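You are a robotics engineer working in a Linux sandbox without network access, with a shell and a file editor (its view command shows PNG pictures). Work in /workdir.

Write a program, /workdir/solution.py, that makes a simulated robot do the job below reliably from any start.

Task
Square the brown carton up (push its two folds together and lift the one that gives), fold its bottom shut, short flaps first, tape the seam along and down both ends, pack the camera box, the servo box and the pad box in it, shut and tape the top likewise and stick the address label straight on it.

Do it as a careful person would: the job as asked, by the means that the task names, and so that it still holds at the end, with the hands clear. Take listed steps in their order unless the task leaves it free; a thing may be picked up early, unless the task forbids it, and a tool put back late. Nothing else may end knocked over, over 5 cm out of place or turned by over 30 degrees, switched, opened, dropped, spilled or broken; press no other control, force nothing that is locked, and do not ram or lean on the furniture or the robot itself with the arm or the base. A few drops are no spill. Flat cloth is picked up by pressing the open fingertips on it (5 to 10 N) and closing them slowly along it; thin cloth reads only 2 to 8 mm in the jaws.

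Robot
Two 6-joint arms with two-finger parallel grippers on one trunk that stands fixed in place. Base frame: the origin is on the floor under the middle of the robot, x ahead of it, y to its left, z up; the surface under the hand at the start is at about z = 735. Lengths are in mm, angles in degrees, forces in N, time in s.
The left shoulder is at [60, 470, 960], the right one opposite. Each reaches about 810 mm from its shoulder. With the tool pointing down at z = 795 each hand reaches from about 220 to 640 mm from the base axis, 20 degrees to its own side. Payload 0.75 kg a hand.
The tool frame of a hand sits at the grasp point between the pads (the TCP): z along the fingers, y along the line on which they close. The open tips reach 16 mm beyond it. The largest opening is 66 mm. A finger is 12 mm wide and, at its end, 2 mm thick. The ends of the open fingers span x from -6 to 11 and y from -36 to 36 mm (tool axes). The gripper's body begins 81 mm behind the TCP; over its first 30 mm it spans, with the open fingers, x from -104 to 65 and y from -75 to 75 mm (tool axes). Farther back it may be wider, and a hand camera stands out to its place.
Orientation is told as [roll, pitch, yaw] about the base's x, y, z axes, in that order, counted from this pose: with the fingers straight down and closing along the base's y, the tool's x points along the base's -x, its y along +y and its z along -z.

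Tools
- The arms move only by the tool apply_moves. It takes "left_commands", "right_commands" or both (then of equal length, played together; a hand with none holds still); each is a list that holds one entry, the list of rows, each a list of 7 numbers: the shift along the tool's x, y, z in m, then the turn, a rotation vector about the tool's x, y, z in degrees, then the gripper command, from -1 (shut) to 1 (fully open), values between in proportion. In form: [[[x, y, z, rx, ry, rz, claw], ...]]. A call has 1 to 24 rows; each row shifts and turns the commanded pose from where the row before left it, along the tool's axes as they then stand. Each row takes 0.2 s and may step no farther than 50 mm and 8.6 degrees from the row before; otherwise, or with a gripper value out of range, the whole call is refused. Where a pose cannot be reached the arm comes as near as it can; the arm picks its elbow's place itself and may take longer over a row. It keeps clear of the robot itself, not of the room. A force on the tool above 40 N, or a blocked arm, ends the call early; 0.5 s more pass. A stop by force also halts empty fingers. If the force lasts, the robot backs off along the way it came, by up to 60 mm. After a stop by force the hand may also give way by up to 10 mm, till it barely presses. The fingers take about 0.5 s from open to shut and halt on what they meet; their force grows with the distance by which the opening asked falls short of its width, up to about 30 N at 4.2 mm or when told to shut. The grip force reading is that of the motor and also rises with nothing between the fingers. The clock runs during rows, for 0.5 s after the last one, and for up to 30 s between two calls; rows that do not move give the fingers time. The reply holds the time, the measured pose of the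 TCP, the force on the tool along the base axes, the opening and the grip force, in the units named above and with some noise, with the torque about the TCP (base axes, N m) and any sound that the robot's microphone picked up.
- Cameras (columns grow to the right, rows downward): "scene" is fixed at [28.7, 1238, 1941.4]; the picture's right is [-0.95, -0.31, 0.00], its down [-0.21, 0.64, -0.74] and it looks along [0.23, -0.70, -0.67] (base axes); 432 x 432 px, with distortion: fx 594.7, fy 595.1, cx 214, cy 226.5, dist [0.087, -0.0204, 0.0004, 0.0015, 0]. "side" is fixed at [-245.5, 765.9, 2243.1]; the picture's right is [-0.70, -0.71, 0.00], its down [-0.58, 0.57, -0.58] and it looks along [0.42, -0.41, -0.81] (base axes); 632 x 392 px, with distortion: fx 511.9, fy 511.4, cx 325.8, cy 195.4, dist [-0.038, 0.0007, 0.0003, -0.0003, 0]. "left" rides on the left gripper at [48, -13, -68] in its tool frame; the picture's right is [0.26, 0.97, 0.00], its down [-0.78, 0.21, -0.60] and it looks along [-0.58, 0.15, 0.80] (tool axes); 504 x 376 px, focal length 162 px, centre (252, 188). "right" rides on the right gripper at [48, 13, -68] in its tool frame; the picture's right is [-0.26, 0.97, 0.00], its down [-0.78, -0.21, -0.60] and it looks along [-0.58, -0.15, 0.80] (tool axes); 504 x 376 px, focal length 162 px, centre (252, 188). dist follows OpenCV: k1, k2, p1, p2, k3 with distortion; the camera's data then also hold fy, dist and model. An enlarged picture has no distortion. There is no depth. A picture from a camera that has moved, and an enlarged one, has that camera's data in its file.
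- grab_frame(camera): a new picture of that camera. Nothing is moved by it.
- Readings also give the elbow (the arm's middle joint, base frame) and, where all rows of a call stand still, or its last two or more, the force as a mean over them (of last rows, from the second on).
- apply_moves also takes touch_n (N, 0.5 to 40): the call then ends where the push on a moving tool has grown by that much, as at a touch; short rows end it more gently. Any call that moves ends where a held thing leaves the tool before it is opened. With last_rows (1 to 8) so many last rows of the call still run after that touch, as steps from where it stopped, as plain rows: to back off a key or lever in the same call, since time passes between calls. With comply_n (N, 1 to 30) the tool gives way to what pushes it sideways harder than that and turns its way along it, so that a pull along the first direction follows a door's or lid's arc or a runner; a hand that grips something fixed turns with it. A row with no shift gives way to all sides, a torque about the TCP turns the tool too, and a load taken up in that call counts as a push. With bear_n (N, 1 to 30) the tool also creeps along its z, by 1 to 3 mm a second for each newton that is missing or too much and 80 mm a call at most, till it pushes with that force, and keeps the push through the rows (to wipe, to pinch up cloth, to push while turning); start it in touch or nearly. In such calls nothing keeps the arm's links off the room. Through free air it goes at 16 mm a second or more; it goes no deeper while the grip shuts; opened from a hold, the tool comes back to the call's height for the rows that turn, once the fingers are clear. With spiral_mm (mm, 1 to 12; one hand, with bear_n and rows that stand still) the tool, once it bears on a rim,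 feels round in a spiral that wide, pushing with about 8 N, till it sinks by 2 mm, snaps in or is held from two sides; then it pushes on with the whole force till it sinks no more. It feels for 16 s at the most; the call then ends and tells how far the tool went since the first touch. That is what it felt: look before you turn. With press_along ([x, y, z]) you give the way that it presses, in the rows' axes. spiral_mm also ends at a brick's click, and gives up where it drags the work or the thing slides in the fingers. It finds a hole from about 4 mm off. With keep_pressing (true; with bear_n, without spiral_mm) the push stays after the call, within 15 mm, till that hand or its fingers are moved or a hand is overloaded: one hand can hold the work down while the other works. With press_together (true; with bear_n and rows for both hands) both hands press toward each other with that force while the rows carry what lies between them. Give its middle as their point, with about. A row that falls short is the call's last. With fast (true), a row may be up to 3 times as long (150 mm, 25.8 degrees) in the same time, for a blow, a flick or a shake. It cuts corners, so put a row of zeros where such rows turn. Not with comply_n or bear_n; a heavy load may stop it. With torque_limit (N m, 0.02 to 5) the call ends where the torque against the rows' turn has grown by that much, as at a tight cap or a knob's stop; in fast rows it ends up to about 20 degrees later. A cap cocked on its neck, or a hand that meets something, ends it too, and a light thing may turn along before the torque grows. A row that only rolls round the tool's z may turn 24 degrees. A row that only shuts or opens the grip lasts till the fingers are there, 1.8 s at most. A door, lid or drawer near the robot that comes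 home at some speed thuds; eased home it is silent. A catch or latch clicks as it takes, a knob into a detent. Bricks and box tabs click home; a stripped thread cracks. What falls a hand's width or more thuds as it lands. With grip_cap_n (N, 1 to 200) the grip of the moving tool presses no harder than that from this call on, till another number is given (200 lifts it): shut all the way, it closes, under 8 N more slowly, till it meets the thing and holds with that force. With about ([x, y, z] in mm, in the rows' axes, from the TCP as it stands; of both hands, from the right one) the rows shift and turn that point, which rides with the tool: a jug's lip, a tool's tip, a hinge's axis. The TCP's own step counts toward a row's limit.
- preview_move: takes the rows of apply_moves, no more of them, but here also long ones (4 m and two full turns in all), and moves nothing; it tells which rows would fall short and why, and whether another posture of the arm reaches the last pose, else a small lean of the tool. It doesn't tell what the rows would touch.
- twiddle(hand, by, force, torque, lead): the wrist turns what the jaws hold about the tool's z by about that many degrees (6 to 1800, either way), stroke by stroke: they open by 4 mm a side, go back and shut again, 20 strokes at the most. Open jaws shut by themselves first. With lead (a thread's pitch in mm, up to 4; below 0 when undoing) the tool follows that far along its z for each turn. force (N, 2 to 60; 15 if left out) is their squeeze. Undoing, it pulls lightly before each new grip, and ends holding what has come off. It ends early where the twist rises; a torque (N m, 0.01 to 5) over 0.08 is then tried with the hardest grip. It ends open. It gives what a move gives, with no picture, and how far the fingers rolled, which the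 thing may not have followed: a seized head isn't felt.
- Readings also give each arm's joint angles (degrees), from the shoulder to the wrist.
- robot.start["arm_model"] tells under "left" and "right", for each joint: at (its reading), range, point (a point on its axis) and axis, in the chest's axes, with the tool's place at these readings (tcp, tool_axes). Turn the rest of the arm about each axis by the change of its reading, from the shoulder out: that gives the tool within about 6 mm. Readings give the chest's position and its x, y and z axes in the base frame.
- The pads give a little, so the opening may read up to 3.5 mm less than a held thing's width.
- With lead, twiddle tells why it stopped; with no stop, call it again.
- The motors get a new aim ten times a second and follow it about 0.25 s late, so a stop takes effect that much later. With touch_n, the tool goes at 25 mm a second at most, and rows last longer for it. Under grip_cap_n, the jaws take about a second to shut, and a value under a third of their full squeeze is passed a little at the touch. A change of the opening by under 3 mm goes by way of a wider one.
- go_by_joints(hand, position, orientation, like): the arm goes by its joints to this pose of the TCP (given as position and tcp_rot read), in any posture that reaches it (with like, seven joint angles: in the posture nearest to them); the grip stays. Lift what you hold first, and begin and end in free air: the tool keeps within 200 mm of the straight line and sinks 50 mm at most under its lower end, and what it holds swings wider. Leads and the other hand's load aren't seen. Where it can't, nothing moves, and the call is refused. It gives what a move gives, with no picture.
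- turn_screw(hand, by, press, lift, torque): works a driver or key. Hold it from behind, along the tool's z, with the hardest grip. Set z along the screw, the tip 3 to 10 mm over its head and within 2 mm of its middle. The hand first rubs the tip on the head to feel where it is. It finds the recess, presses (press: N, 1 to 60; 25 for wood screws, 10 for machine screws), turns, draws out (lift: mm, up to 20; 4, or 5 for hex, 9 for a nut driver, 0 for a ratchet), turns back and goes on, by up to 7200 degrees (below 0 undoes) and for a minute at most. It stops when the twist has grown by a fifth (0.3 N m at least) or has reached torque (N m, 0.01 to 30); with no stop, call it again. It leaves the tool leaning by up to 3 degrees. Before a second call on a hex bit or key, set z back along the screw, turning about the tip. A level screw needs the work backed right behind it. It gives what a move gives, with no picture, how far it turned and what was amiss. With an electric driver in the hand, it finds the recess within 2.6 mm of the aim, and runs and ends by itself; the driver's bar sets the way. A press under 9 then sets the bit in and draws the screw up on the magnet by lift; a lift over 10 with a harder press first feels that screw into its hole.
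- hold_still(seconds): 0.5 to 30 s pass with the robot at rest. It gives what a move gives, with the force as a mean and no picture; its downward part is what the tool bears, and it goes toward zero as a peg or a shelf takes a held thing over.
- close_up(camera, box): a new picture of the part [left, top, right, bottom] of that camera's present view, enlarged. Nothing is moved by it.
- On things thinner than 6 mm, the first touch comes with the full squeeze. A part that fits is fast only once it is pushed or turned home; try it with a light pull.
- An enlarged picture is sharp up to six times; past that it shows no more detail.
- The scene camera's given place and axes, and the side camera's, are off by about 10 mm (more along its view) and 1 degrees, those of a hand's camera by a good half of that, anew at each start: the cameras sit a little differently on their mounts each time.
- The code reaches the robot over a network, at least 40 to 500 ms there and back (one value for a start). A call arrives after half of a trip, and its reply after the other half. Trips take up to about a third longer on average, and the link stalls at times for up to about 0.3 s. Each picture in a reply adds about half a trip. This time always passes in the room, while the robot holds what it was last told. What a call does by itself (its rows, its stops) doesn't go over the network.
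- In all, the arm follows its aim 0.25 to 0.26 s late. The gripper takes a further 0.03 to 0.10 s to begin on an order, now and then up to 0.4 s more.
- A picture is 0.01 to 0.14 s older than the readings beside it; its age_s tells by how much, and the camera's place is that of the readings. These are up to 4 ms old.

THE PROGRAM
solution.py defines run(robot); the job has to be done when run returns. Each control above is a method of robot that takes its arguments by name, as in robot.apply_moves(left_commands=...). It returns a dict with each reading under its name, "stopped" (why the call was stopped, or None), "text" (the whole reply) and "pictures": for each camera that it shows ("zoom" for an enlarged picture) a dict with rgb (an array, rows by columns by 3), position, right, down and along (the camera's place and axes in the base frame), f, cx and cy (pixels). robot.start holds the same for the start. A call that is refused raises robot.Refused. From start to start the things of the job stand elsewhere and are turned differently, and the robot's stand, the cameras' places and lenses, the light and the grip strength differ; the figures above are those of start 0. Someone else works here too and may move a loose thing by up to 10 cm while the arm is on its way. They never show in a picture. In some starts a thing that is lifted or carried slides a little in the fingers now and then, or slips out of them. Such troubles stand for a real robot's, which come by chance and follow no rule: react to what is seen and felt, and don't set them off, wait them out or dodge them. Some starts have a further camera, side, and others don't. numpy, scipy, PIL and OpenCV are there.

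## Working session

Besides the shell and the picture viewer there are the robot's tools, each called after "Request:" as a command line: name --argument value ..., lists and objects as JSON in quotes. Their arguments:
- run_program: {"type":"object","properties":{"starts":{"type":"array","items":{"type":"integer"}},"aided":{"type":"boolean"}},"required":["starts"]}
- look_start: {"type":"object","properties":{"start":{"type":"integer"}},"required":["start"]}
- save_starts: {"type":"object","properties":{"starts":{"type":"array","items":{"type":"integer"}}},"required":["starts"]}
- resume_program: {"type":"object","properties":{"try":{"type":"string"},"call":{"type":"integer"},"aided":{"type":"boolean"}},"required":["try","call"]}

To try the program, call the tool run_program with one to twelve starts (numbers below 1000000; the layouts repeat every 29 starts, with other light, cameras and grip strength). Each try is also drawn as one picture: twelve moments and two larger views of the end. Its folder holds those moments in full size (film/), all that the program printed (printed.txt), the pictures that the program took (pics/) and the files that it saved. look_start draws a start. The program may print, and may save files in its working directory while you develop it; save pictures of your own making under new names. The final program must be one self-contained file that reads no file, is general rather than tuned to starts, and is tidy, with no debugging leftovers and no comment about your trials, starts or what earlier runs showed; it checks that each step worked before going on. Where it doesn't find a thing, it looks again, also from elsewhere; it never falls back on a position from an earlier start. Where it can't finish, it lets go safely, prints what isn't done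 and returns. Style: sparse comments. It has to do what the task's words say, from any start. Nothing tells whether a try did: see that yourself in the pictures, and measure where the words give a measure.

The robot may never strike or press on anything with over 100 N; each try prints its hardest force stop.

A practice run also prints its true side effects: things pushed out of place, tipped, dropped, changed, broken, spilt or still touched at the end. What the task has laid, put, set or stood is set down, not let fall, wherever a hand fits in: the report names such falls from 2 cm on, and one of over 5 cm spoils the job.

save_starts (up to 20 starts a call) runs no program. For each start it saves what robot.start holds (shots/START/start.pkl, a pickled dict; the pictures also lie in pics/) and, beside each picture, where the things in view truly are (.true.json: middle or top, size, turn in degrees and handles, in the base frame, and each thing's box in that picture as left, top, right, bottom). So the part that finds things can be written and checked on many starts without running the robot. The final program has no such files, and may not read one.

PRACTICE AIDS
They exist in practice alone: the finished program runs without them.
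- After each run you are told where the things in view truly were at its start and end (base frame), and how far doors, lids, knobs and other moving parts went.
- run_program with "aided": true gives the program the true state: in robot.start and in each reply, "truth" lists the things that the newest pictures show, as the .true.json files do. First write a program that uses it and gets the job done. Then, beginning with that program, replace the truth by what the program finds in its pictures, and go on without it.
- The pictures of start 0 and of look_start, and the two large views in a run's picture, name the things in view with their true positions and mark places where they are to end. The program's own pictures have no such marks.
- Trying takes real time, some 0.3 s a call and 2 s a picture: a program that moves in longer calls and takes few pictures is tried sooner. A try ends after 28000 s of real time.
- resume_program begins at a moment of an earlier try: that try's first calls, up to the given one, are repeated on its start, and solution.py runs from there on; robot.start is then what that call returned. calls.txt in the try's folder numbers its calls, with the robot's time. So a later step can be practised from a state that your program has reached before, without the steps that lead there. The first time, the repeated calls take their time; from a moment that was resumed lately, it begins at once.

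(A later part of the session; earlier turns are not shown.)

View /tmp/m.png

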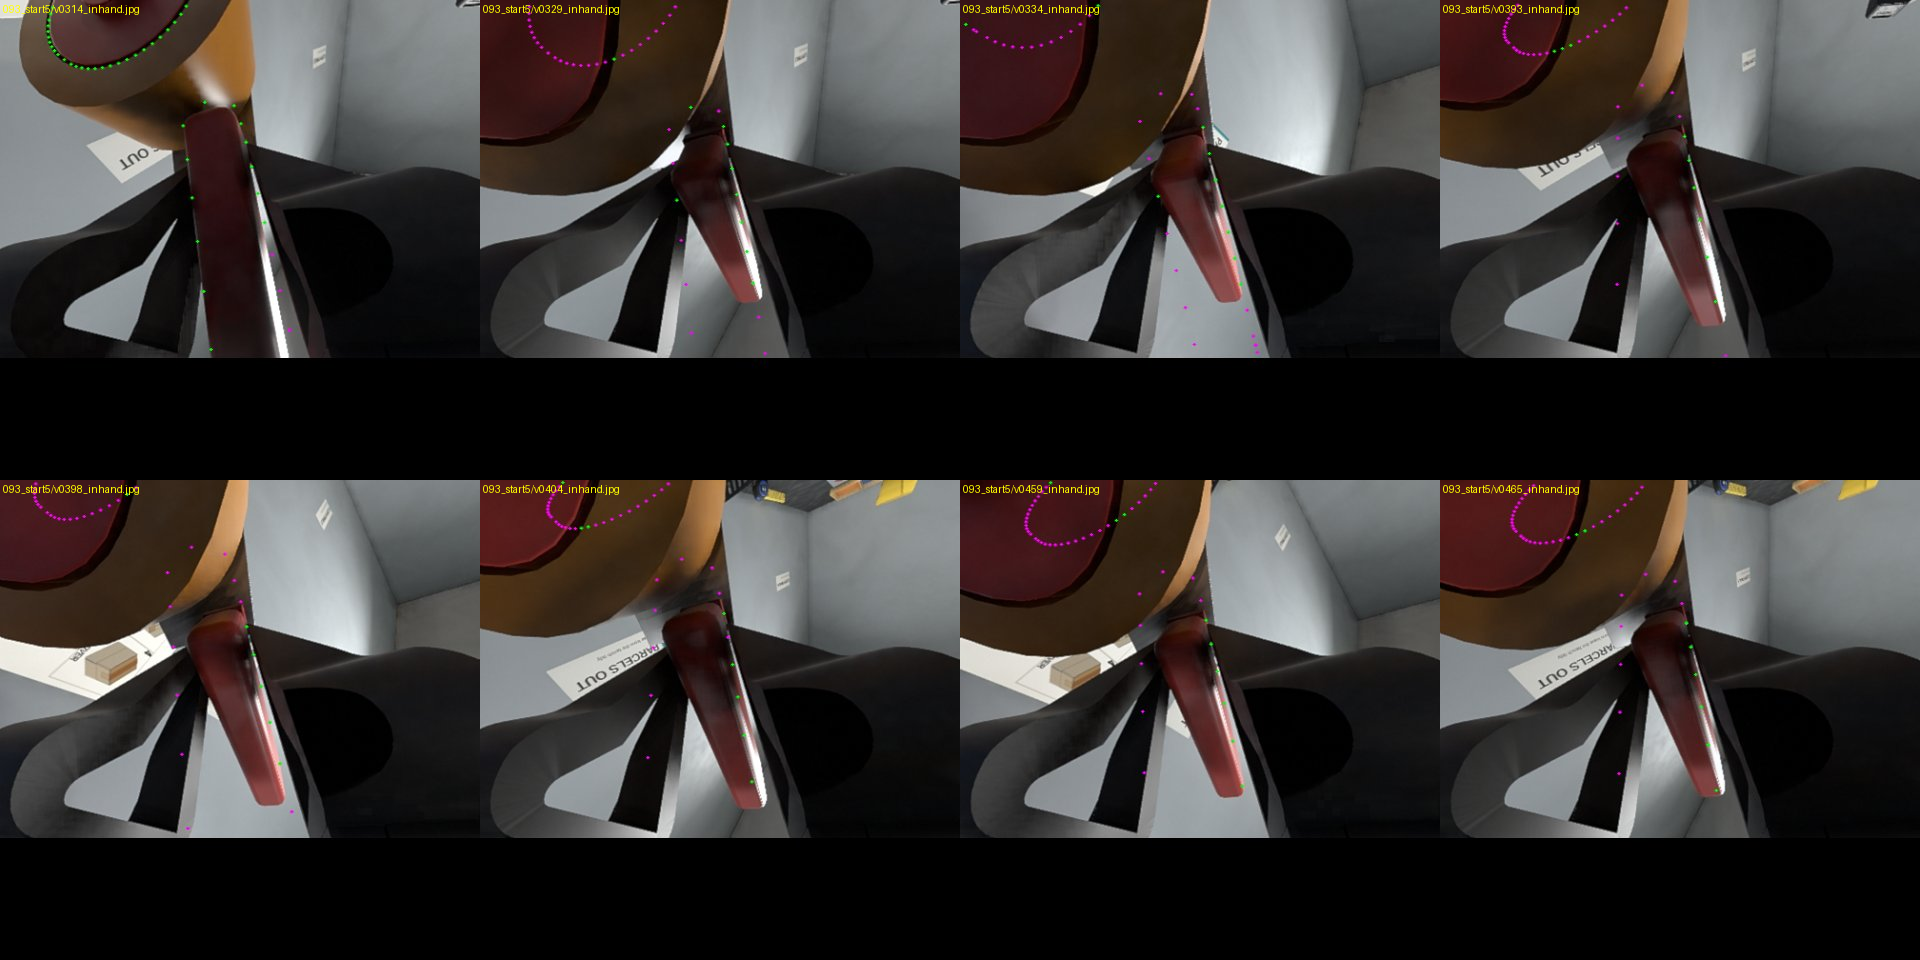

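```bash
cd /workdir && cat > solution.py <<'E'
def run(robot):
    rows = [[[0, 0, 0, 0, 0, 0, -1]] * 6]
    r = robot.apply_moves(left_commands=rows, right_commands=rows)
    r = robot.hold_still(seconds=1)
    print('grip', r['left_gripper_force'], r['right_gripper_force'], r['left_opening'], r['right_opening'], list(robot.start['pictures']))
E
```

```text
(no output)
```

Request:
run_program --starts '[5,6,0,3,7,11,13,14,15,17,18,34]' --aided true

```text
start 5: the program ran to its end; ended at 4 s after 2 calls; force stops 0; side effects: none; picture: runs/095_start5/film.png
truly, at the start (base frame, mm): brown carton middle [352.0, 107.0, 737.0], turned -62.0 degrees; camera box middle [372.0, 333.0, 752.0], turned 22.0 degrees; brown carton inside top [312.0, 86.0, 813.0], turned -62.0 degrees; servo box middle [490.0, 302.0, 755.0], turned -31.0 degrees; pad box middle [570.0, 131.0, 751.0], turned 144.0 degrees; address label middle [333.0, -451.0, 810.0], turned -81.0 degrees; brown carton back bottom flap middle [343.0, -67.0, 746.0], turned to 0.0 degrees (shut 90.0, open 0.0); brown carton right bottom flap middle [363.0, -97.0, 739.0], turned to -0.0 degrees (shut 90.0, open 0.0); brown carton back wall middle [422.0, -26.0, 746.0], turned to 178.0 degrees (shut 90.0, open 0.0); brown carton right wall middle [438.0, -57.0, 739.0], turned to 2.0 degrees (shut 90.0, open 0.0); brown carton left top flap middle [411.0, 177.0, 743.0], turned to 0.0 degrees (shut 90.0, open 0.0); brown carton left wall middle [336.0, 138.0, 743.0], turned to 2.0 degrees (shut 90.0, open 0.0); brown carton front top flap middle [431.0, 148.0, 737.0], turned to 0.0 degrees (shut 90.0, open 0.0); brown carton front bottom flap middle [273.0, 65.0, 737.0], turned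 to 0.0 degrees (shut 90.0, open 0.0); brown carton back top flap middle [500.0, 15.0, 746.0], turned to 0.0 degrees (shut 90.0, open 0.0); brown carton right top flap middle [513.0, -18.0, 739.0], turned to -0.0 degrees (shut 90.0, open 0.0)
truly, at the end (base frame, mm): brown carton middle [352.0, 107.0, 737.0], turned -62.0 degrees; camera box middle [372.0, 333.0, 752.0], turned 22.0 degrees; brown carton inside top [312.0, 86.0, 813.0], turned -62.0 degrees; servo box middle [490.0, 302.0, 755.0], turned -31.0 degrees; pad box middle [570.0, 131.0, 751.0], turned 144.0 degrees; address label middle [333.0, -451.0, 810.0], turned -81.0 degrees; brown carton back bottom flap middle [343.0, -67.0, 746.0], turned to 0.0 degrees (shut 90.0, open 0.0); brown carton right bottom flap middle [363.0, -97.0, 739.0], turned to -0.0 degrees (shut 90.0, open 0.0); brown carton back wall middle [422.0, -26.0, 746.0], turned to 178.0 degrees (shut 90.0, open 0.0); brown carton right wall middle [438.0, -57.0, 739.0], turned to 2.0 degrees (shut 90.0, open 0.0); brown carton left top flap middle [411.0, 177.0, 743.0], turned to 0.0 degrees (shut 90.0, open 0.0); brown carton left wall middle [336.0, 138.0, 743.0], turned to 2.0 degrees (shut 90.0, open 0.0); brown carton front top flap middle [431.0, 148.0, 737.0], turned to 0.0 degrees (shut 90.0, open 0.0); brown carton front bottom flap middle [273.0, 65.0, 737.0], turned to 0.0 degrees (shut 90.0, open 0.0); brown carton back top flap middle [500.0, 15.0, 746.0], turned to 0.0 degrees (shut 90.0, open 0.0); brown carton right top flap middle [513.0, -18.0, 739.0], turned to -0.0 degrees (shut 90.0, open 0.0)
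truly, parts that move: brown carton back bottom flap turns from 90 (shut) to 0 (open) degrees: 0 at the start, 0 to 0 on the way, 0 at the end; brown carton right bottom flap turns from 90 (shut) to 0 (open) degrees: -0 at the start, -0 to -0 on the way, -0 at the end; brown carton back wall turns from 90 (shut) to 0 (open) degrees: 178 at the start, 178 to 178 on the way, 178 at the end; brown carton right wall turns from 90 (shut) to 0 (open) degrees: 2 at the start, 2 to 2 on the way, 2 at the end; brown carton left top flap turns from 90 (shut) to 0 (open) degrees: 0 at the start, 0 to 0 on the way, 0 at the end; brown carton left wall turns from 90 (shut) to 0 (open) degrees: 2 at the start, 2 to 2 on the way, 2 at the end; brown carton front top flap turns from 90 (shut) to 0 (open) degrees: 0 at the start, 0 to 0 on the way, 0 at the end; brown carton front bottom flap turns from 90 (shut) to 0 (open) degrees: 0 at the start, 0 to 0 on the way, 0 at the end
grip 16.7 15.7 0.0 0.0 ['scene', 'right', 'left', 'side']

start 6: the program ran to its end; ended at 5 s after 2 calls; force stops 0; side effects: none; picture: runs/095_start6/film.png
truly, at the start (base frame, mm): brown carton middle [535.0, 175.0, 737.0], turned -90.0 degrees; camera box middle [591.0, 466.0, 752.0], turned -102.0 degrees; brown carton inside top [490.0, 175.0, 813.0], turned -90.0 degrees; servo box middle [380.0, 458.0, 755.0], turned 71.0 degrees; pad box middle [717.0, 330.0, 751.0], turned 27.0 degrees; address label middle [503.0, -335.0, 810.0], turned -90.0 degrees; brown carton left bottom flap middle [450.0, 210.0, 743.0], turned to 0.0 degrees (shut 90.0, open 0.0); ball of twine middle [535.0, 620.0, 770.0], turned -90.0 degrees; brown carton left wall middle [535.0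, 210.0, 743.0], turned to 2.0 degrees (shut 90.0, open 0.0); brown carton front bottom flap middle [446.0, 175.0, 737.0], turned to 0.0 degrees (shut 90.0, open 0.0); brown carton back bottom flap middle [446.0, 25.0, 746.0], turned to 0.0 degrees (shut 90.0, open 0.0); brown carton right bottom flap middle [450.0, -10.0, 739.0], turned to -0.0 degrees (shut 90.0, open 0.0); brown carton left top flap middle [620.0, 210.0, 743.0], turned to 0.0 degrees (shut 90.0, open 0.0); brown carton back wall middle [535.0, 25.0, 746.0], turned to 178.0 degrees (shut 90.0, open 0.0); brown carton right wall middle [535.0, -10.0, 739.0], turned to 2.0 degrees (shut 90.0, open 0.0); brown carton front top flap middle [624.0, 175.0, 737.0], turned to 0.0 degrees (shut 90.0, open 0.0)
truly, at the end (base frame, mm): brown carton middle [535.0, 175.0, 737.0], turned -90.0 degrees; camera box middle [591.0, 466.0, 752.0], turned -102.0 degrees; brown carton inside top [490.0, 175.0, 813.0], turned -90.0 degrees; servo box middle [380.0, 458.0, 755.0], turned 71.0 degrees; pad box middle [717.0, 330.0, 751.0], turned 27.0 degrees; address label middle [503.0, -335.0, 810.0], turned -90.0 degrees; brown carton left bottom flap middle [450.0, 210.0, 743.0], turned to 0.0 degrees (shut 90.0, open 0.0); ball of twine middle [535.0, 620.0, 770.0], turned -90.0 degrees; brown carton left wall middle [535.0, 210.0, 743.0], turned to 2.0 degrees (shut 90.0, open 0.0); brown carton front bottom flap middle [446.0, 175.0, 737.0], turned to 0.0 degrees (shut 90.0, open 0.0); brown carton back bottom flap middle [446.0, 25.0, 746.0], turned to 0.0 degrees (shut 90.0, open 0.0); brown carton right bottom flap middle [450.0, -10.0, 739.0], turned to -0.0 degrees (shut 90.0, open 0.0); brown carton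 left top flap middle [620.0, 210.0, 743.0], turned to 0.0 degrees (shut 90.0, open 0.0); brown carton back wall middle [535.0, 25.0, 746.0], turned to 178.0 degrees (shut 90.0, open 0.0); brown carton right wall middle [535.0, -10.0, 739.0], turned to 2.0 degrees (shut 90.0, open 0.0); brown carton front top flap middle [624.0, 175.0, 737.0], turned to 0.0 degrees (shut 90.0, open 0.0)
truly, parts that move: brown carton left bottom flap turns from 90 (shut) to 0 (open) degrees: 0 at the start, 0 to 0 on the way, 0 at the end; brown carton left wall turns from 90 (shut) to 0 (open) degrees: 2 at the start, 2 to 2 on the way, 2 at the end; brown carton front bottom flap turns from 90 (shut) to 0 (open) degrees: 0 at the start, 0 to 0 on the way, 0 at the end; brown carton back bottom flap turns from 90 (shut) to 0 (open) degrees: 0 at the start, 0 to 0 on the way, 0 at the end; brown carton right bottom flap turns from 90 (shut) to 0 (open) degrees: -0 at the start, -0 to -0 on the way, -0 at the end; brown carton left top flap turns from 90 (shut) to 0 (open) degrees: 0 at the start, 0 to 0 on the way, 0 at the end; brown carton back wall turns from 90 (shut) to 0 (open) degrees: 178 at the start, 178 to 178 on the way, 178 at the end; brown carton right wall turns from 90 (shut) to 0 (open) degrees: 2 at the start, 2 to 2 on the way, 2 at the end
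grip 25.5 26.2 0.2 0.1 ['scene', 'right', 'left', 'side']

start 0: the program ran to its end; ended at 4 s after 2 calls; force stops 0; side effects: none; picture: runs/095_start0/film.png
truly, at the start (base frame, mm): brown carton middle [361.0, 96.0, 737.0], turned -94.0 degrees; camera box middle [613.0, 236.0, 752.0], turned 89.0 degrees; brown carton inside top [317.0, 99.0, 813.0], turned -94.0 degrees; servo box middle [523.0, 282.0, 755.0], turned -104.0 degrees; pad box middle [439.0, 391.0, 751.0], turned 6.0 degrees; address label middle [498.0, -450.0, 810.0], turned -100.0 degrees; ball of twine middle [435.0, 520.0, 770.0], turned -90.0 degrees; brown carton back bottom flap middle [261.0, -47.0, 746.0], turned to 0.0 degrees (shut 90.0, open 0.0); brown carton back wall middle [350.0, -54.0, 746.0], turned to 178.0 degrees (shut 90.0, open 0.0); brown carton left wall middle [364.0, 131.0, 743.0], turned to 2.0 degrees (shut 90.0, open 0.0); brown carton left top flap middle [449.0, 124.0, 743.0], turned to 0.0 degrees (shut 90.0, open 0.0); brown carton back top flap middle [438.0, -61.0, 746.0], turned to 0.0 degrees (shut 90.0, open 0.0); brown carton front bottom flap middle [273.0, 103.0, 737.0], turned to 0.0 degrees (shut 90.0, open 0.0); brown carton left bottom flap middle [279.0, 137.0, 743.0], turned to 0.0 degrees (shut 90.0, open 0.0); brown carton front top flap middle [450.0, 89.0, 737.0], turned to 0.0 degrees (shut 90.0, open 0.0); red tape gun middle [433.0, -275.0, 764.0], turned -5.0 degrees
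truly, at the end (base frame, mm): brown carton middle [361.0, 96.0, 737.0], turned -94.0 degrees; camera box middle [613.0, 236.0, 752.0], turned 89.0 degrees; brown carton inside top [317.0, 99.0, 813.0], turned -94.0 degrees; servo box middle [523.0, 282.0, 755.0], turned -104.0 degrees; pad box middle [439.0, 391.0, 751.0], turned 6.0 degrees; address label middle [498.0, -450.0, 810.0], turned -100.0 degrees; ball of twine middle [435.0, 520.0, 770.0], turned -90.0 degrees; brown carton back bottom flap middle [261.0, -47.0, 746.0], turned to 0.0 degrees (shut 90.0, open 0.0); brown carton back wall middle [350.0, -54.0, 746.0], turned to 178.0 degrees (shut 90.0, open 0.0); brown carton left wall middle [364.0, 131.0, 743.0], turned to 2.0 degrees (shut 90.0, open 0.0); brown carton left top flap middle [449.0, 124.0, 743.0], turned to 0.0 degrees (shut 90.0, open 0.0); brown carton back top flap middle [438.0, -61.0, 746.0], turned to 0.0 degrees (shut 90.0, open 0.0); brown carton front bottom flap middle [273.0, 103.0, 737.0], turned to 0.0 degrees (shut 90.0, open 0.0); brown carton left bottom flap middle [279.0, 137.0, 743.0], turned to 0.0 degrees (shut 90.0, open 0.0); brown carton front top flap middle [450.0, 89.0, 737.0], turned to 0.0 degrees (shut 90.0, open 0.0); red tape gun middle [433.0, -275.0, 764.0], turned -5.0 degrees
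truly, parts that move: brown carton back bottom flap turns from 90 (shut) to 0 (open) degrees: 0 at the start, 0 to 0 on the way, 0 at the end; brown carton back wall turns from 90 (shut) to 0 (open) degrees: 178 at the start, 178 to 178 on the way, 178 at the end; brown carton left wall turns from 90 (shut) to 0 (open) degrees: 2 at the start, 2 to 2 on the way, 2 at the end; brown carton left top flap turns from 90 (shut) to 0 (open) degrees: 0 at the start, 0 to 0 on the way, 0 at the end; brown carton back top flap turns from 90 (shut) to 0 (open) degrees: 0 at the start, 0 to 0 on the way, 0 at the end; brown carton front bottom flap turns from 90 (shut) to 0 (open) degrees: 0 at the start, 0 to 0 on the way, 0 at the end; brown carton left bottom flap turns from 90 (shut) to 0 (open) degrees: 0 at the start, 0 to 0 on the way, 0 at the end; brown carton front top flap turns from 90 (shut) to 0 (open) degrees: 0 at the start, 0 to 0 on the way, 0 at the end
grip 22.9 20.9 0.0 0.2 ['scene', 'right', 'left', 'side']

start 3: the program ran to its end; ended at 4 s after 2 calls; force stops 0; side effects: none; picture: runs/095_start3/film.png
truly, at the start (base frame, mm): brown carton middle [396.0, 57.0, 737.0], turned -76.0 degrees; camera box middle [627.0, 90.0, 752.0], turned 59.0 degrees; brown carton inside top [353.0, 46.0, 813.0], turned -76.0 degrees; servo box middle [348.0, 297.0, 755.0], turned -35.0 degrees; pad box middle [458.0, 318.0, 751.0], turned 67.0 degrees; address label middle [378.0, -461.0, 810.0], turned -71.0 degrees; brown carton back bottom flap middle [346.0, -110.0, 746.0], turned to 0.0 degrees (shut 90.0, open 0.0); brown carton back wall middle [432.0, -88.0, 746.0], turned to 178.0 degrees (shut 90.0, open 0.0); brown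 carton front bottom flap middle [310.0, 35.0, 737.0], turned to 0.0 degrees (shut 90.0, open 0.0); brown carton left wall middle [387.0, 91.0, 743.0], turned to 2.0 degrees (shut 90.0, open 0.0); brown carton left bottom flap middle [305.0, 71.0, 743.0], turned to 0.0 degrees (shut 90.0, open 0.0); brown carton left top flap middle [470.0, 112.0, 743.0], turned to 0.0 degrees (shut 90.0, open 0.0); brown carton back top flap middle [518.0, -67.0, 746.0], turned to 0.0 degrees (shut 90.0, open 0.0); brown carton front top flap middle [482.0, 78.0, 737.0], turned to 0.0 degrees (shut 90.0, open 0.0); red tape gun middle [482.0, -271.0, 764.0], turned 4.0 degrees; ball of twine middle [485.0, 520.0, 770.0], turned -90.0 degrees
truly, at the end (base frame, mm): brown carton middle [396.0, 57.0, 737.0], turned -76.0 degrees; camera box middle [627.0, 90.0, 752.0], turned 59.0 degrees; brown carton inside top [353.0, 46.0, 813.0], turned -76.0 degrees; servo box middle [348.0, 297.0, 755.0], turned -35.0 degrees; pad box middle [458.0, 318.0, 751.0], turned 67.0 degrees; address label middle [378.0, -461.0, 810.0], turned -71.0 degrees; brown carton back bottom flap middle [346.0, -110.0, 746.0], turned to 0.0 degrees (shut 90.0, open 0.0); brown carton back wall middle [432.0, -88.0, 746.0], turned to 178.0 degrees (shut 90.0, open 0.0); brown carton front bottom flap middle [310.0, 35.0, 737.0], turned to 0.0 degrees (shut 90.0, open 0.0); brown carton left wall middle [387.0, 91.0, 743.0], turned to 2.0 degrees (shut 90.0, open 0.0); brown carton left bottom flap middle [305.0, 71.0, 743.0], turned to 0.0 degrees (shut 90.0, open 0.0); brown carton left top flap middle [470.0, 112.0, 743.0], turned to 0.0 degrees (shut 90.0, open 0.0); brown carton back top flap middle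 [518.0, -67.0, 746.0], turned to 0.0 degrees (shut 90.0, open 0.0); brown carton front top flap middle [482.0, 78.0, 737.0], turned to 0.0 degrees (shut 90.0, open 0.0); red tape gun middle [482.0, -271.0, 764.0], turned 4.0 degrees; ball of twine middle [485.0, 520.0, 770.0], turned -90.0 degrees
truly, parts that move: brown carton back bottom flap turns from 90 (shut) to 0 (open) degrees: 0 at the start, 0 to 0 on the way, 0 at the end; brown carton back wall turns from 90 (shut) to 0 (open) degrees: 178 at the start, 178 to 178 on the way, 178 at the end; brown carton front bottom flap turns from 90 (shut) to 0 (open) degrees: 0 at the start, 0 to 0 on the way, 0 at the end; brown carton left wall turns from 90 (shut) to 0 (open) degrees: 2 at the start, 2 to 2 on the way, 2 at the end; brown carton left bottom flap turns from 90 (shut) to 0 (open) degrees: 0 at the start, 0 to 0 on the way, 0 at the end; brown carton left top flap turns from 90 (shut) to 0 (open) degrees: 0 at the start, 0 to 0 on the way, 0 at the end; brown carton back top flap turns from 90 (shut) to 0 (open) degrees: 0 at the start, 0 to 0 on the way, 0 at the end; brown carton front top flap turns from 90 (shut) to 0 (open) degrees: 0 at the start, 0 to 0 on the way, 0 at the end
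grip 24.9 26.1 0.0 0.0 ['scene', 'right', 'left', 'side']

start 7: the program ran to its end; ended at 4 s after 2 calls; force stops 0; side effects: none; picture: runs/095_start7/film.png
truly, at the start (base frame, mm): camera box middle [538.0, 330.0, 752.0], turned -72.0 degrees; brown carton inside top [295.0, 116.0, 813.0], turned -73.0 degrees; servo box middle [336.0, 359.0, 755.0], turned 40.0 degrees; pad box middle [445.0, 320.0, 751.0], turned -60.0 degrees; address label middle [406.0, -410.0, 810.0], turned -87.0 degrees; brown carton back bottom flap middle [296.0, -40.0, 746.0], turned to 0.0 degrees (shut 90.0, open 0.0); brown carton back wall middle [381.0, -15.0, 746.0], turned to 178.0 degrees (shut 90.0, open 0.0); brown carton front bottom flap middle [253.0, 103.0, 737.0], turned to 0.0 degrees (shut 90.0, open 0.0); brown carton left bottom flap middle [247.0, 138.0, 743.0], turned to 0.0 degrees (shut 90.0, open 0.0); brown carton back top flap middle [466.0, 11.0, 746.0], turned to 0.0 degrees (shut 90.0, open 0.0); brown carton left wall middle [328.0, 162.0, 743.0], turned to 2.0 degrees (shut 90.0, open 0.0); brown carton front top flap middle [423.0, 154.0, 737.0], turned to 0.0 degrees (shut 90.0, open 0.0); brown carton left top flap middle [409.0, 187.0, 743.0], turned to 0.0 degrees (shut 90.0, open 0.0); red tape gun middle [507.0, -238.0, 764.0], turned 8.0 degrees; ball of twine middle [435.0, 570.0, 770.0], turned -90.0 degrees
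truly, at the end (base frame, mm): camera box middle [538.0, 330.0, 752.0], turned -72.0 degrees; brown carton inside top [295.0, 116.0, 813.0], turned -73.0 degrees; servo box middle [336.0, 359.0, 755.0], turned 40.0 degrees; pad box middle [445.0, 320.0, 751.0], turned -60.0 degrees; address label middle [406.0, -410.0, 810.0], turned -87.0 degrees; brown carton back bottom flap middle [296.0, -40.0, 746.0], turned to 0.0 degrees (shut 90.0, open 0.0); brown carton back wall middle [381.0, -15.0, 746.0], turned to 178.0 degrees (shut 90.0, open 0.0); brown carton front bottom flap middle [253.0, 103.0, 737.0], turned to 0.0 degrees (shut 90.0, open 0.0); brown carton left bottom flap middle [247.0, 138.0, 743.0], turned to 0.0 degrees (shut 90.0, open 0.0); brown carton back top flap middle [466.0, 11.0, 746.0], turned to 0.0 degrees (shut 90.0, open 0.0); brown carton left wall middle [328.0, 162.0, 743.0], turned to 2.0 degrees (shut 90.0, open 0.0); brown carton front top flap middle [423.0, 154.0, 737.0], turned to 0.0 degrees (shut 90.0, open 0.0); brown carton left top flap middle [409.0, 187.0, 743.0], turned to 0.0 degrees (shut 90.0, open 0.0); red tape gun middle [507.0, -238.0, 764.0], turned 8.0 degrees; ball of twine middle [435.0, 570.0, 770.0], turned -90.0 degrees
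truly, parts that move: brown carton back bottom flap turns from 90 (shut) to 0 (open) degrees: 0 at the start, 0 to 0 on the way, 0 at the end; brown carton back wall turns from 90 (shut) to 0 (open) degrees: 178 at the start, 178 to 178 on the way, 178 at the end; brown carton front bottom flap turns from 90 (shut) to 0 (open) degrees: 0 at the start, 0 to 0 on the way, 0 at the end; brown carton left bottom flap turns from 90 (shut) to 0 (open) degrees: 0 at the start, 0 to 0 on the way, 0 at the end; brown carton back top flap turns from 90 (shut) to 0 (open) degrees: 0 at the start, 0 to 0 on the way, 0 at the end; brown carton left wall turns from 90 (shut) to 0 (open) degrees: 2 at the start, 2 to 2 on the way, 2 at the end; brown carton front top flap turns from 90 (shut) to 0 (open) degrees: 0 at the start, 0 to 0 on the way, 0 at the end; brown carton left top flap turns from 90 (shut) to 0 (open) degrees: 0 at the start, 0 to 0 on the way, 0 at the end
grip 25.5 24.9 0.0 0.1 ['scene', 'right', 'left', 'side']

start 11: the program ran to its end; ended at 4 s after 2 calls; force stops 0; side effects: none; picture: runs/095_start11/film.png
truly, at the start (base frame, mm): brown carton middle [435.0, 125.0, 737.0], turned -90.0 degrees; camera box middle [476.0, 319.0, 752.0], turned 70.0 degrees; brown carton inside top [390.0, 125.0, 813.0], turned -90.0 degrees; servo box middle [337.0, 421.0, 755.0], turned -161.0 degrees; pad box middle [614.0, 319.0, 751.0], turned -126.0 degrees; address label middle [492.0, -417.0, 810.0], turned -114.0 degrees; brown carton back bottom flap middle [346.0, -25.0, 746.0], turned to 0.0 degrees (shut 90.0, open 0.0); brown carton right bottom flap middle [350.0, -60.0, 739.0], turned to -0.0 degrees (shut 90.0, open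 0.0); brown carton back wall middle [435.0, -25.0, 746.0], turned to 178.0 degrees (shut 90.0, open 0.0); brown carton left bottom flap middle [350.0, 160.0, 743.0], turned to 0.0 degrees (shut 90.0, open 0.0); brown carton left wall middle [435.0, 160.0, 743.0], turned to 2.0 degrees (shut 90.0, open 0.0); red tape gun middle [425.0, -206.0, 764.0], turned 8.0 degrees; brown carton back top flap middle [524.0, -25.0, 746.0], turned to 0.0 degrees (shut 90.0, open 0.0); brown carton right top flap middle [520.0, -60.0, 739.0], turned to -0.0 degrees (shut 90.0, open 0.0); brown carton front bottom flap middle [346.0, 125.0, 737.0], turned to 0.0 degrees (shut 90.0, open 0.0); brown carton left top flap middle [520.0, 160.0, 743.0], turned to 0.0 degrees (shut 90.0, open 0.0)
truly, at the end (base frame, mm): brown carton middle [435.0, 125.0, 737.0], turned -90.0 degrees; camera box middle [476.0, 319.0, 752.0], turned 70.0 degrees; brown carton inside top [390.0, 125.0, 813.0], turned -90.0 degrees; servo box middle [337.0, 421.0, 755.0], turned -161.0 degrees; pad box middle [614.0, 319.0, 751.0], turned -126.0 degrees; address label middle [492.0, -417.0, 810.0], turned -114.0 degrees; brown carton back bottom flap middle [346.0, -25.0, 746.0], turned to 0.0 degrees (shut 90.0, open 0.0); brown carton right bottom flap middle [350.0, -60.0, 739.0], turned to -0.0 degrees (shut 90.0, open 0.0); brown carton back wall middle [435.0, -25.0, 746.0], turned to 178.0 degrees (shut 90.0, open 0.0); brown carton left bottom flap middle [350.0, 160.0, 743.0], turned to 0.0 degrees (shut 90.0, open 0.0); brown carton left wall middle [435.0, 160.0, 743.0], turned to 2.0 degrees (shut 90.0, open 0.0); red tape gun middle [425.0, -206.0, 764.0], turned 8.0 degrees; brown carton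 back top flap middle [524.0, -25.0, 746.0], turned to 0.0 degrees (shut 90.0, open 0.0); brown carton right top flap middle [520.0, -60.0, 739.0], turned to -0.0 degrees (shut 90.0, open 0.0); brown carton front bottom flap middle [346.0, 125.0, 737.0], turned to 0.0 degrees (shut 90.0, open 0.0); brown carton left top flap middle [520.0, 160.0, 743.0], turned to 0.0 degrees (shut 90.0, open 0.0)
truly, parts that move: brown carton back bottom flap turns from 90 (shut) to 0 (open) degrees: 0 at the start, 0 to 0 on the way, 0 at the end; brown carton right bottom flap turns from 90 (shut) to 0 (open) degrees: -0 at the start, -0 to -0 on the way, -0 at the end; brown carton back wall turns from 90 (shut) to 0 (open) degrees: 178 at the start, 178 to 178 on the way, 178 at the end; brown carton left bottom flap turns from 90 (shut) to 0 (open) degrees: 0 at the start, 0 to 0 on the way, 0 at the end; brown carton left wall turns from 90 (shut) to 0 (open) degrees: 2 at the start, 2 to 2 on the way, 2 at the end; brown carton back top flap turns from 90 (shut) to 0 (open) degrees: 0 at the start, 0 to 0 on the way, 0 at the end; brown carton right top flap turns from 90 (shut) to 0 (open) degrees: -0 at the start, -0 to -0 on the way, -0 at the end; brown carton front bottom flap turns from 90 (shut) to 0 (open) degrees: 0 at the start, 0 to 0 on the way, 0 at the end
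grip 25.9 26.1 0.0 0.0 ['scene', 'right', 'left', 'side']

start 13: the program ran to its end; ended at 4 s after 2 calls; force stops 0; side effects: none; picture: runs/095_start13/film.png
truly, at the start (base frame, mm): brown carton middle [485.0, 75.0, 737.0], turned -90.0 degrees; camera box middle [547.0, 278.0, 752.0], turned 95.0 degrees; brown carton inside top [440.0, 75.0, 813.0], turned -90.0 degrees; servo box middle [350.0, 390.0, 755.0], turned 113.0 degrees; pad box middle [653.0, 244.0, 751.0], turned -167.0 degrees; address label middle [453.0, -435.0, 810.0], turned -90.0 degrees; brown carton back bottom flap middle [396.0, -75.0, 746.0], turned to 0.0 degrees (shut 90.0, open 0.0); brown carton right bottom flap middle [400.0, -110.0, 739.0], turned to -0.0 degrees (shut 90.0, open 0.0); brown carton back wall middle [485.0, -75.0, 746.0], turned to 178.0 degrees (shut 90.0, open 0.0); brown carton right wall middle [485.0, -110.0, 739.0], turned to 2.0 degrees (shut 90.0, open 0.0); brown carton front bottom flap middle [396.0, 75.0, 737.0], turned to 0.0 degrees (shut 90.0, open 0.0); brown carton left bottom flap middle [400.0, 110.0, 743.0], turned to 0.0 degrees (shut 90.0, open 0.0); brown carton back top flap middle [574.0, -75.0, 746.0], turned to 0.0 degrees (shut 90.0, open 0.0); brown carton right top flap middle [570.0, -110.0, 739.0], turned to -0.0 degrees (shut 90.0, open 0.0); brown carton left wall middle [485.0, 110.0, 743.0], turned to 2.0 degrees (shut 90.0, open 0.0); ball of twine middle [485.0, 520.0, 770.0], turned -90.0 degrees
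truly, at the end (base frame, mm): brown carton middle [485.0, 75.0, 737.0], turned -90.0 degrees; camera box middle [547.0, 278.0, 752.0], turned 95.0 degrees; brown carton inside top [440.0, 75.0, 813.0], turned -90.0 degrees; servo box middle [350.0, 390.0, 755.0], turned 113.0 degrees; pad box middle [653.0, 244.0, 751.0], turned -167.0 degrees; address label middle [453.0, -435.0, 810.0], turned -90.0 degrees; brown carton back bottom flap middle [396.0, -75.0, 746.0], turned to 0.0 degrees (shut 90.0, open 0.0); brown carton right bottom flap middle [400.0, -110.0, 739.0], turned to -0.0 degrees (shut 90.0, open 0.0); brown carton back wall middle [485.0, -75.0, 746.0], turned to 178.0 degrees (shut 90.0, open 0.0); brown carton right wall middle [485.0, -110.0, 739.0], turned to 2.0 degrees (shut 90.0, open 0.0); brown carton front bottom flap middle [396.0, 75.0, 737.0], turned to 0.0 degrees (shut 90.0, open 0.0); brown carton left bottom flap middle [400.0, 110.0, 743.0], turned to 0.0 degrees (shut 90.0, open 0.0); brown carton back top flap middle [574.0, -75.0, 746.0], turned to 0.0 degrees (shut 90.0, open 0.0); brown carton right top flap middle [570.0, -110.0, 739.0], turned to -0.0 degrees (shut 90.0, open 0.0); brown carton left wall middle [485.0, 110.0, 743.0], turned to 2.0 degrees (shut 90.0, open 0.0); ball of twine middle [485.0, 520.0, 770.0], turned -90.0 degrees
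truly, parts that move: brown carton back bottom flap turns from 90 (shut) to 0 (open) degrees: 0 at the start, 0 to 0 on the way, 0 at the end; brown carton right bottom flap turns from 90 (shut) to 0 (open) degrees: -0 at the start, -0 to -0 on the way, -0 at the end; brown carton back wall turns from 90 (shut) to 0 (open) degrees: 178 at the start, 178 to 178 on the way, 178 at the end; brown carton right wall turns from 90 (shut) to 0 (open) degrees: 2 at the start, 2 to 2 on the way, 2 at the end; brown carton front bottom flap turns from 90 (shut) to 0 (open) degrees: 0 at the start, 0 to 0 on the way, 0 at the end; brown carton left bottom flap turns from 90 (shut) to 0 (open) degrees: 0 at the start, 0 to 0 on the way, 0 at the end; brown carton back top flap turns from 90 (shut) to 0 (open) degrees: 0 at the start, 0 to 0 on the way, 0 at the end; brown carton right top flap turns from 90 (shut) to 0 (open) degrees: -0 at the start, -0 to -0 on the way, -0 at the end
grip 16.0 15.6 0.0 0.1 ['scene', 'right', 'left', 'side']

start 14: the program ran to its end; ended at 4 s after 2 calls; force stops 0; side effects: none; picture: runs/095_start14/film.png
truly, at the start (base frame, mm): brown carton middle [435.0, 125.0, 737.0], turned -90.0 degrees; camera box middle [457.0, 302.0, 752.0], turned 87.0 degrees; brown carton inside top [390.0, 125.0, 813.0], turned -90.0 degrees; servo box middle [319.0, 398.0, 755.0], turned -22.0 degrees; pad box middle [605.0, 208.0, 751.0], turned -146.0 degrees; address label middle [403.0, -385.0, 810.0], turned -90.0 degrees; brown carton back bottom flap middle [346.0, -25.0, 746.0], turned to 0.0 degrees (shut 90.0, open 0.0); brown carton back wall middle [435.0, -25.0, 746.0], turned to 178.0 degrees (shut 90.0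, open 0.0); brown carton front bottom flap middle [346.0, 125.0, 737.0], turned to 0.0 degrees (shut 90.0, open 0.0); brown carton back top flap middle [524.0, -25.0, 746.0], turned to 0.0 degrees (shut 90.0, open 0.0); brown carton left bottom flap middle [350.0, 160.0, 743.0], turned to 0.0 degrees (shut 90.0, open 0.0); brown carton left wall middle [435.0, 160.0, 743.0], turned to 2.0 degrees (shut 90.0, open 0.0); brown carton front top flap middle [524.0, 125.0, 737.0], turned to 0.0 degrees (shut 90.0, open 0.0); red tape gun middle [444.0, -236.0, 764.0], turned 2.0 degrees; brown carton left top flap middle [520.0, 160.0, 743.0], turned to 0.0 degrees (shut 90.0, open 0.0); ball of twine middle [435.0, 570.0, 770.0], turned -90.0 degrees
truly, at the end (base frame, mm): brown carton middle [435.0, 125.0, 737.0], turned -90.0 degrees; camera box middle [457.0, 302.0, 752.0], turned 87.0 degrees; brown carton inside top [390.0, 125.0, 813.0], turned -90.0 degrees; servo box middle [319.0, 398.0, 755.0], turned -22.0 degrees; pad box middle [605.0, 208.0, 751.0], turned -146.0 degrees; address label middle [403.0, -385.0, 810.0], turned -90.0 degrees; brown carton back bottom flap middle [346.0, -25.0, 746.0], turned to 0.0 degrees (shut 90.0, open 0.0); brown carton back wall middle [435.0, -25.0, 746.0], turned to 178.0 degrees (shut 90.0, open 0.0); brown carton front bottom flap middle [346.0, 125.0, 737.0], turned to 0.0 degrees (shut 90.0, open 0.0); brown carton back top flap middle [524.0, -25.0, 746.0], turned to 0.0 degrees (shut 90.0, open 0.0); brown carton left bottom flap middle [350.0, 160.0, 743.0], turned to 0.0 degrees (shut 90.0, open 0.0); brown carton left wall middle [435.0, 160.0, 743.0], turned to 2.0 degrees (shut 90.0, open 0.0); brown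 carton front top flap middle [524.0, 125.0, 737.0], turned to 0.0 degrees (shut 90.0, open 0.0); red tape gun middle [444.0, -236.0, 764.0], turned 2.0 degrees; brown carton left top flap middle [520.0, 160.0, 743.0], turned to 0.0 degrees (shut 90.0, open 0.0); ball of twine middle [435.0, 570.0, 770.0], turned -90.0 degrees
truly, parts that move: brown carton back bottom flap turns from 90 (shut) to 0 (open) degrees: 0 at the start, 0 to 0 on the way, 0 at the end; brown carton back wall turns from 90 (shut) to 0 (open) degrees: 178 at the start, 178 to 178 on the way, 178 at the end; brown carton front bottom flap turns from 90 (shut) to 0 (open) degrees: 0 at the start, 0 to 0 on the way, 0 at the end; brown carton back top flap turns from 90 (shut) to 0 (open) degrees: 0 at the start, 0 to 0 on the way, 0 at the end; brown carton left bottom flap turns from 90 (shut) to 0 (open) degrees: 0 at the start, 0 to 0 on the way, 0 at the end; brown carton left wall turns from 90 (shut) to 0 (open) degrees: 2 at the start, 2 to 2 on the way, 2 at the end; brown carton front top flap turns from 90 (shut) to 0 (open) degrees: 0 at the start, 0 to 0 on the way, 0 at the end; brown carton left top flap turns from 90 (shut) to 0 (open) degrees: 0 at the start, 0 to 0 on the way, 0 at the end
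grip 23.9 23.5 0.0 0.0 ['scene', 'right', 'left', 'side']

start 15: the program ran to its end; ended at 4 s after 2 calls; force stops 0; side effects: none; picture: runs/095_start15/film.png
truly, at the start (base frame, mm): brown carton middle [442.0, 54.0, 737.0], turned -91.0 degrees; camera box middle [585.0, 235.0, 752.0], turned 91.0 degrees; brown carton inside top [397.0, 55.0, 813.0], turned -91.0 degrees; servo box middle [364.0, 265.0, 755.0], turned 50.0 degrees; pad box middle [496.0, 361.0, 751.0], turned 129.0 degrees; address label middle [392.0, -458.0, 810.0], turned -81.0 degrees; brown carton back bottom flap middle [350.0, -94.0, 746.0], turned to 0.0 degrees (shut 90.0, open 0.0); brown carton right bottom flap middle [353.0, -129.0, 739.0], turned to -0.0 degrees (shut 90.0, open 0.0); brown carton back wall middle [439.0, -96.0, 746.0], turned to 178.0 degrees (shut 90.0, open 0.0); brown carton right wall middle [438.0, -131.0, 739.0], turned to 2.0 degrees (shut 90.0, open 0.0); brown carton front bottom flap middle [353.0, 56.0, 737.0], turned to 0.0 degrees (shut 90.0, open 0.0); brown carton back top flap middle [528.0, -98.0, 746.0], turned to 0.0 degrees (shut 90.0, open 0.0); brown carton left bottom flap middle [358.0, 91.0, 743.0], turned to 0.0 degrees (shut 90.0, open 0.0); brown carton left wall middle [443.0, 89.0, 743.0], turned to 2.0 degrees (shut 90.0, open 0.0); brown carton front top flap middle [531.0, 52.0, 737.0], turned to 0.0 degrees (shut 90.0, open 0.0); brown carton left top flap middle [528.0, 87.0, 743.0], turned to 0.0 degrees (shut 90.0, open 0.0)
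truly, at the end (base frame, mm): brown carton middle [442.0, 54.0, 737.0], turned -91.0 degrees; camera box middle [585.0, 235.0, 752.0], turned 91.0 degrees; brown carton inside top [397.0, 55.0, 813.0], turned -91.0 degrees; servo box middle [364.0, 265.0, 755.0], turned 50.0 degrees; pad box middle [496.0, 361.0, 751.0], turned 129.0 degrees; address label middle [392.0, -458.0, 810.0], turned -81.0 degrees; brown carton back bottom flap middle [350.0, -94.0, 746.0], turned to 0.0 degrees (shut 90.0, open 0.0); brown carton right bottom flap middle [353.0, -129.0, 739.0], turned to -0.0 degrees (shut 90.0, open 0.0); brown carton back wall middle [439.0, -96.0, 746.0], turned to 178.0 degrees (shut 90.0, open 0.0); brown carton right wall middle [438.0, -131.0, 739.0], turned to 2.0 degrees (shut 90.0, open 0.0); brown carton front bottom flap middle [353.0, 56.0, 737.0], turned to 0.0 degrees (shut 90.0, open 0.0); brown carton back top flap middle [528.0, -98.0, 746.0], turned to 0.0 degrees (shut 90.0, open 0.0); brown carton left bottom flap middle [358.0, 91.0, 743.0], turned to 0.0 degrees (shut 90.0, open 0.0); brown carton left wall middle [443.0, 89.0, 743.0], turned to 2.0 degrees (shut 90.0, open 0.0); brown carton front top flap middle [531.0, 52.0, 737.0], turned to 0.0 degrees (shut 90.0, open 0.0); brown carton left top flap middle [528.0, 87.0, 743.0], turned to 0.0 degrees (shut 90.0, open 0.0)
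truly, parts that move: brown carton back bottom flap turns from 90 (shut) to 0 (open) degrees: 0 at the start, 0 to 0 on the way, 0 at the end; brown carton right bottom flap turns from 90 (shut) to 0 (open) degrees: -0 at the start, -0 to -0 on the way, -0 at the end; brown carton back wall turns from 90 (shut) to 0 (open) degrees: 178 at the start, 178 to 178 on the way, 178 at the end; brown carton right wall turns from 90 (shut) to 0 (open) degrees: 2 at the start, 2 to 2 on the way, 2 at the end; brown carton front bottom flap turns from 90 (shut) to 0 (open) degrees: 0 at the start, 0 to 0 on the way, 0 at the end; brown carton back top flap turns from 90 (shut) to 0 (open) degrees: 0 at the start, 0 to 0 on the way, 0 at the end; brown carton left bottom flap turns from 90 (shut) to 0 (open) degrees: 0 at the start, 0 to 0 on the way, 0 at the end; brown carton left wall turns from 90 (shut) to 0 (open) degrees: 2 at the start, 2 to 2 on the way, 2 at the end
grip 17.5 18.3 0.2 0.0 ['scene', 'right', 'left', 'side']

start 17: the program ran to its end; ended at 4 s after 2 calls; force stops 0; side effects: none; picture: runs/095_start17/film.png
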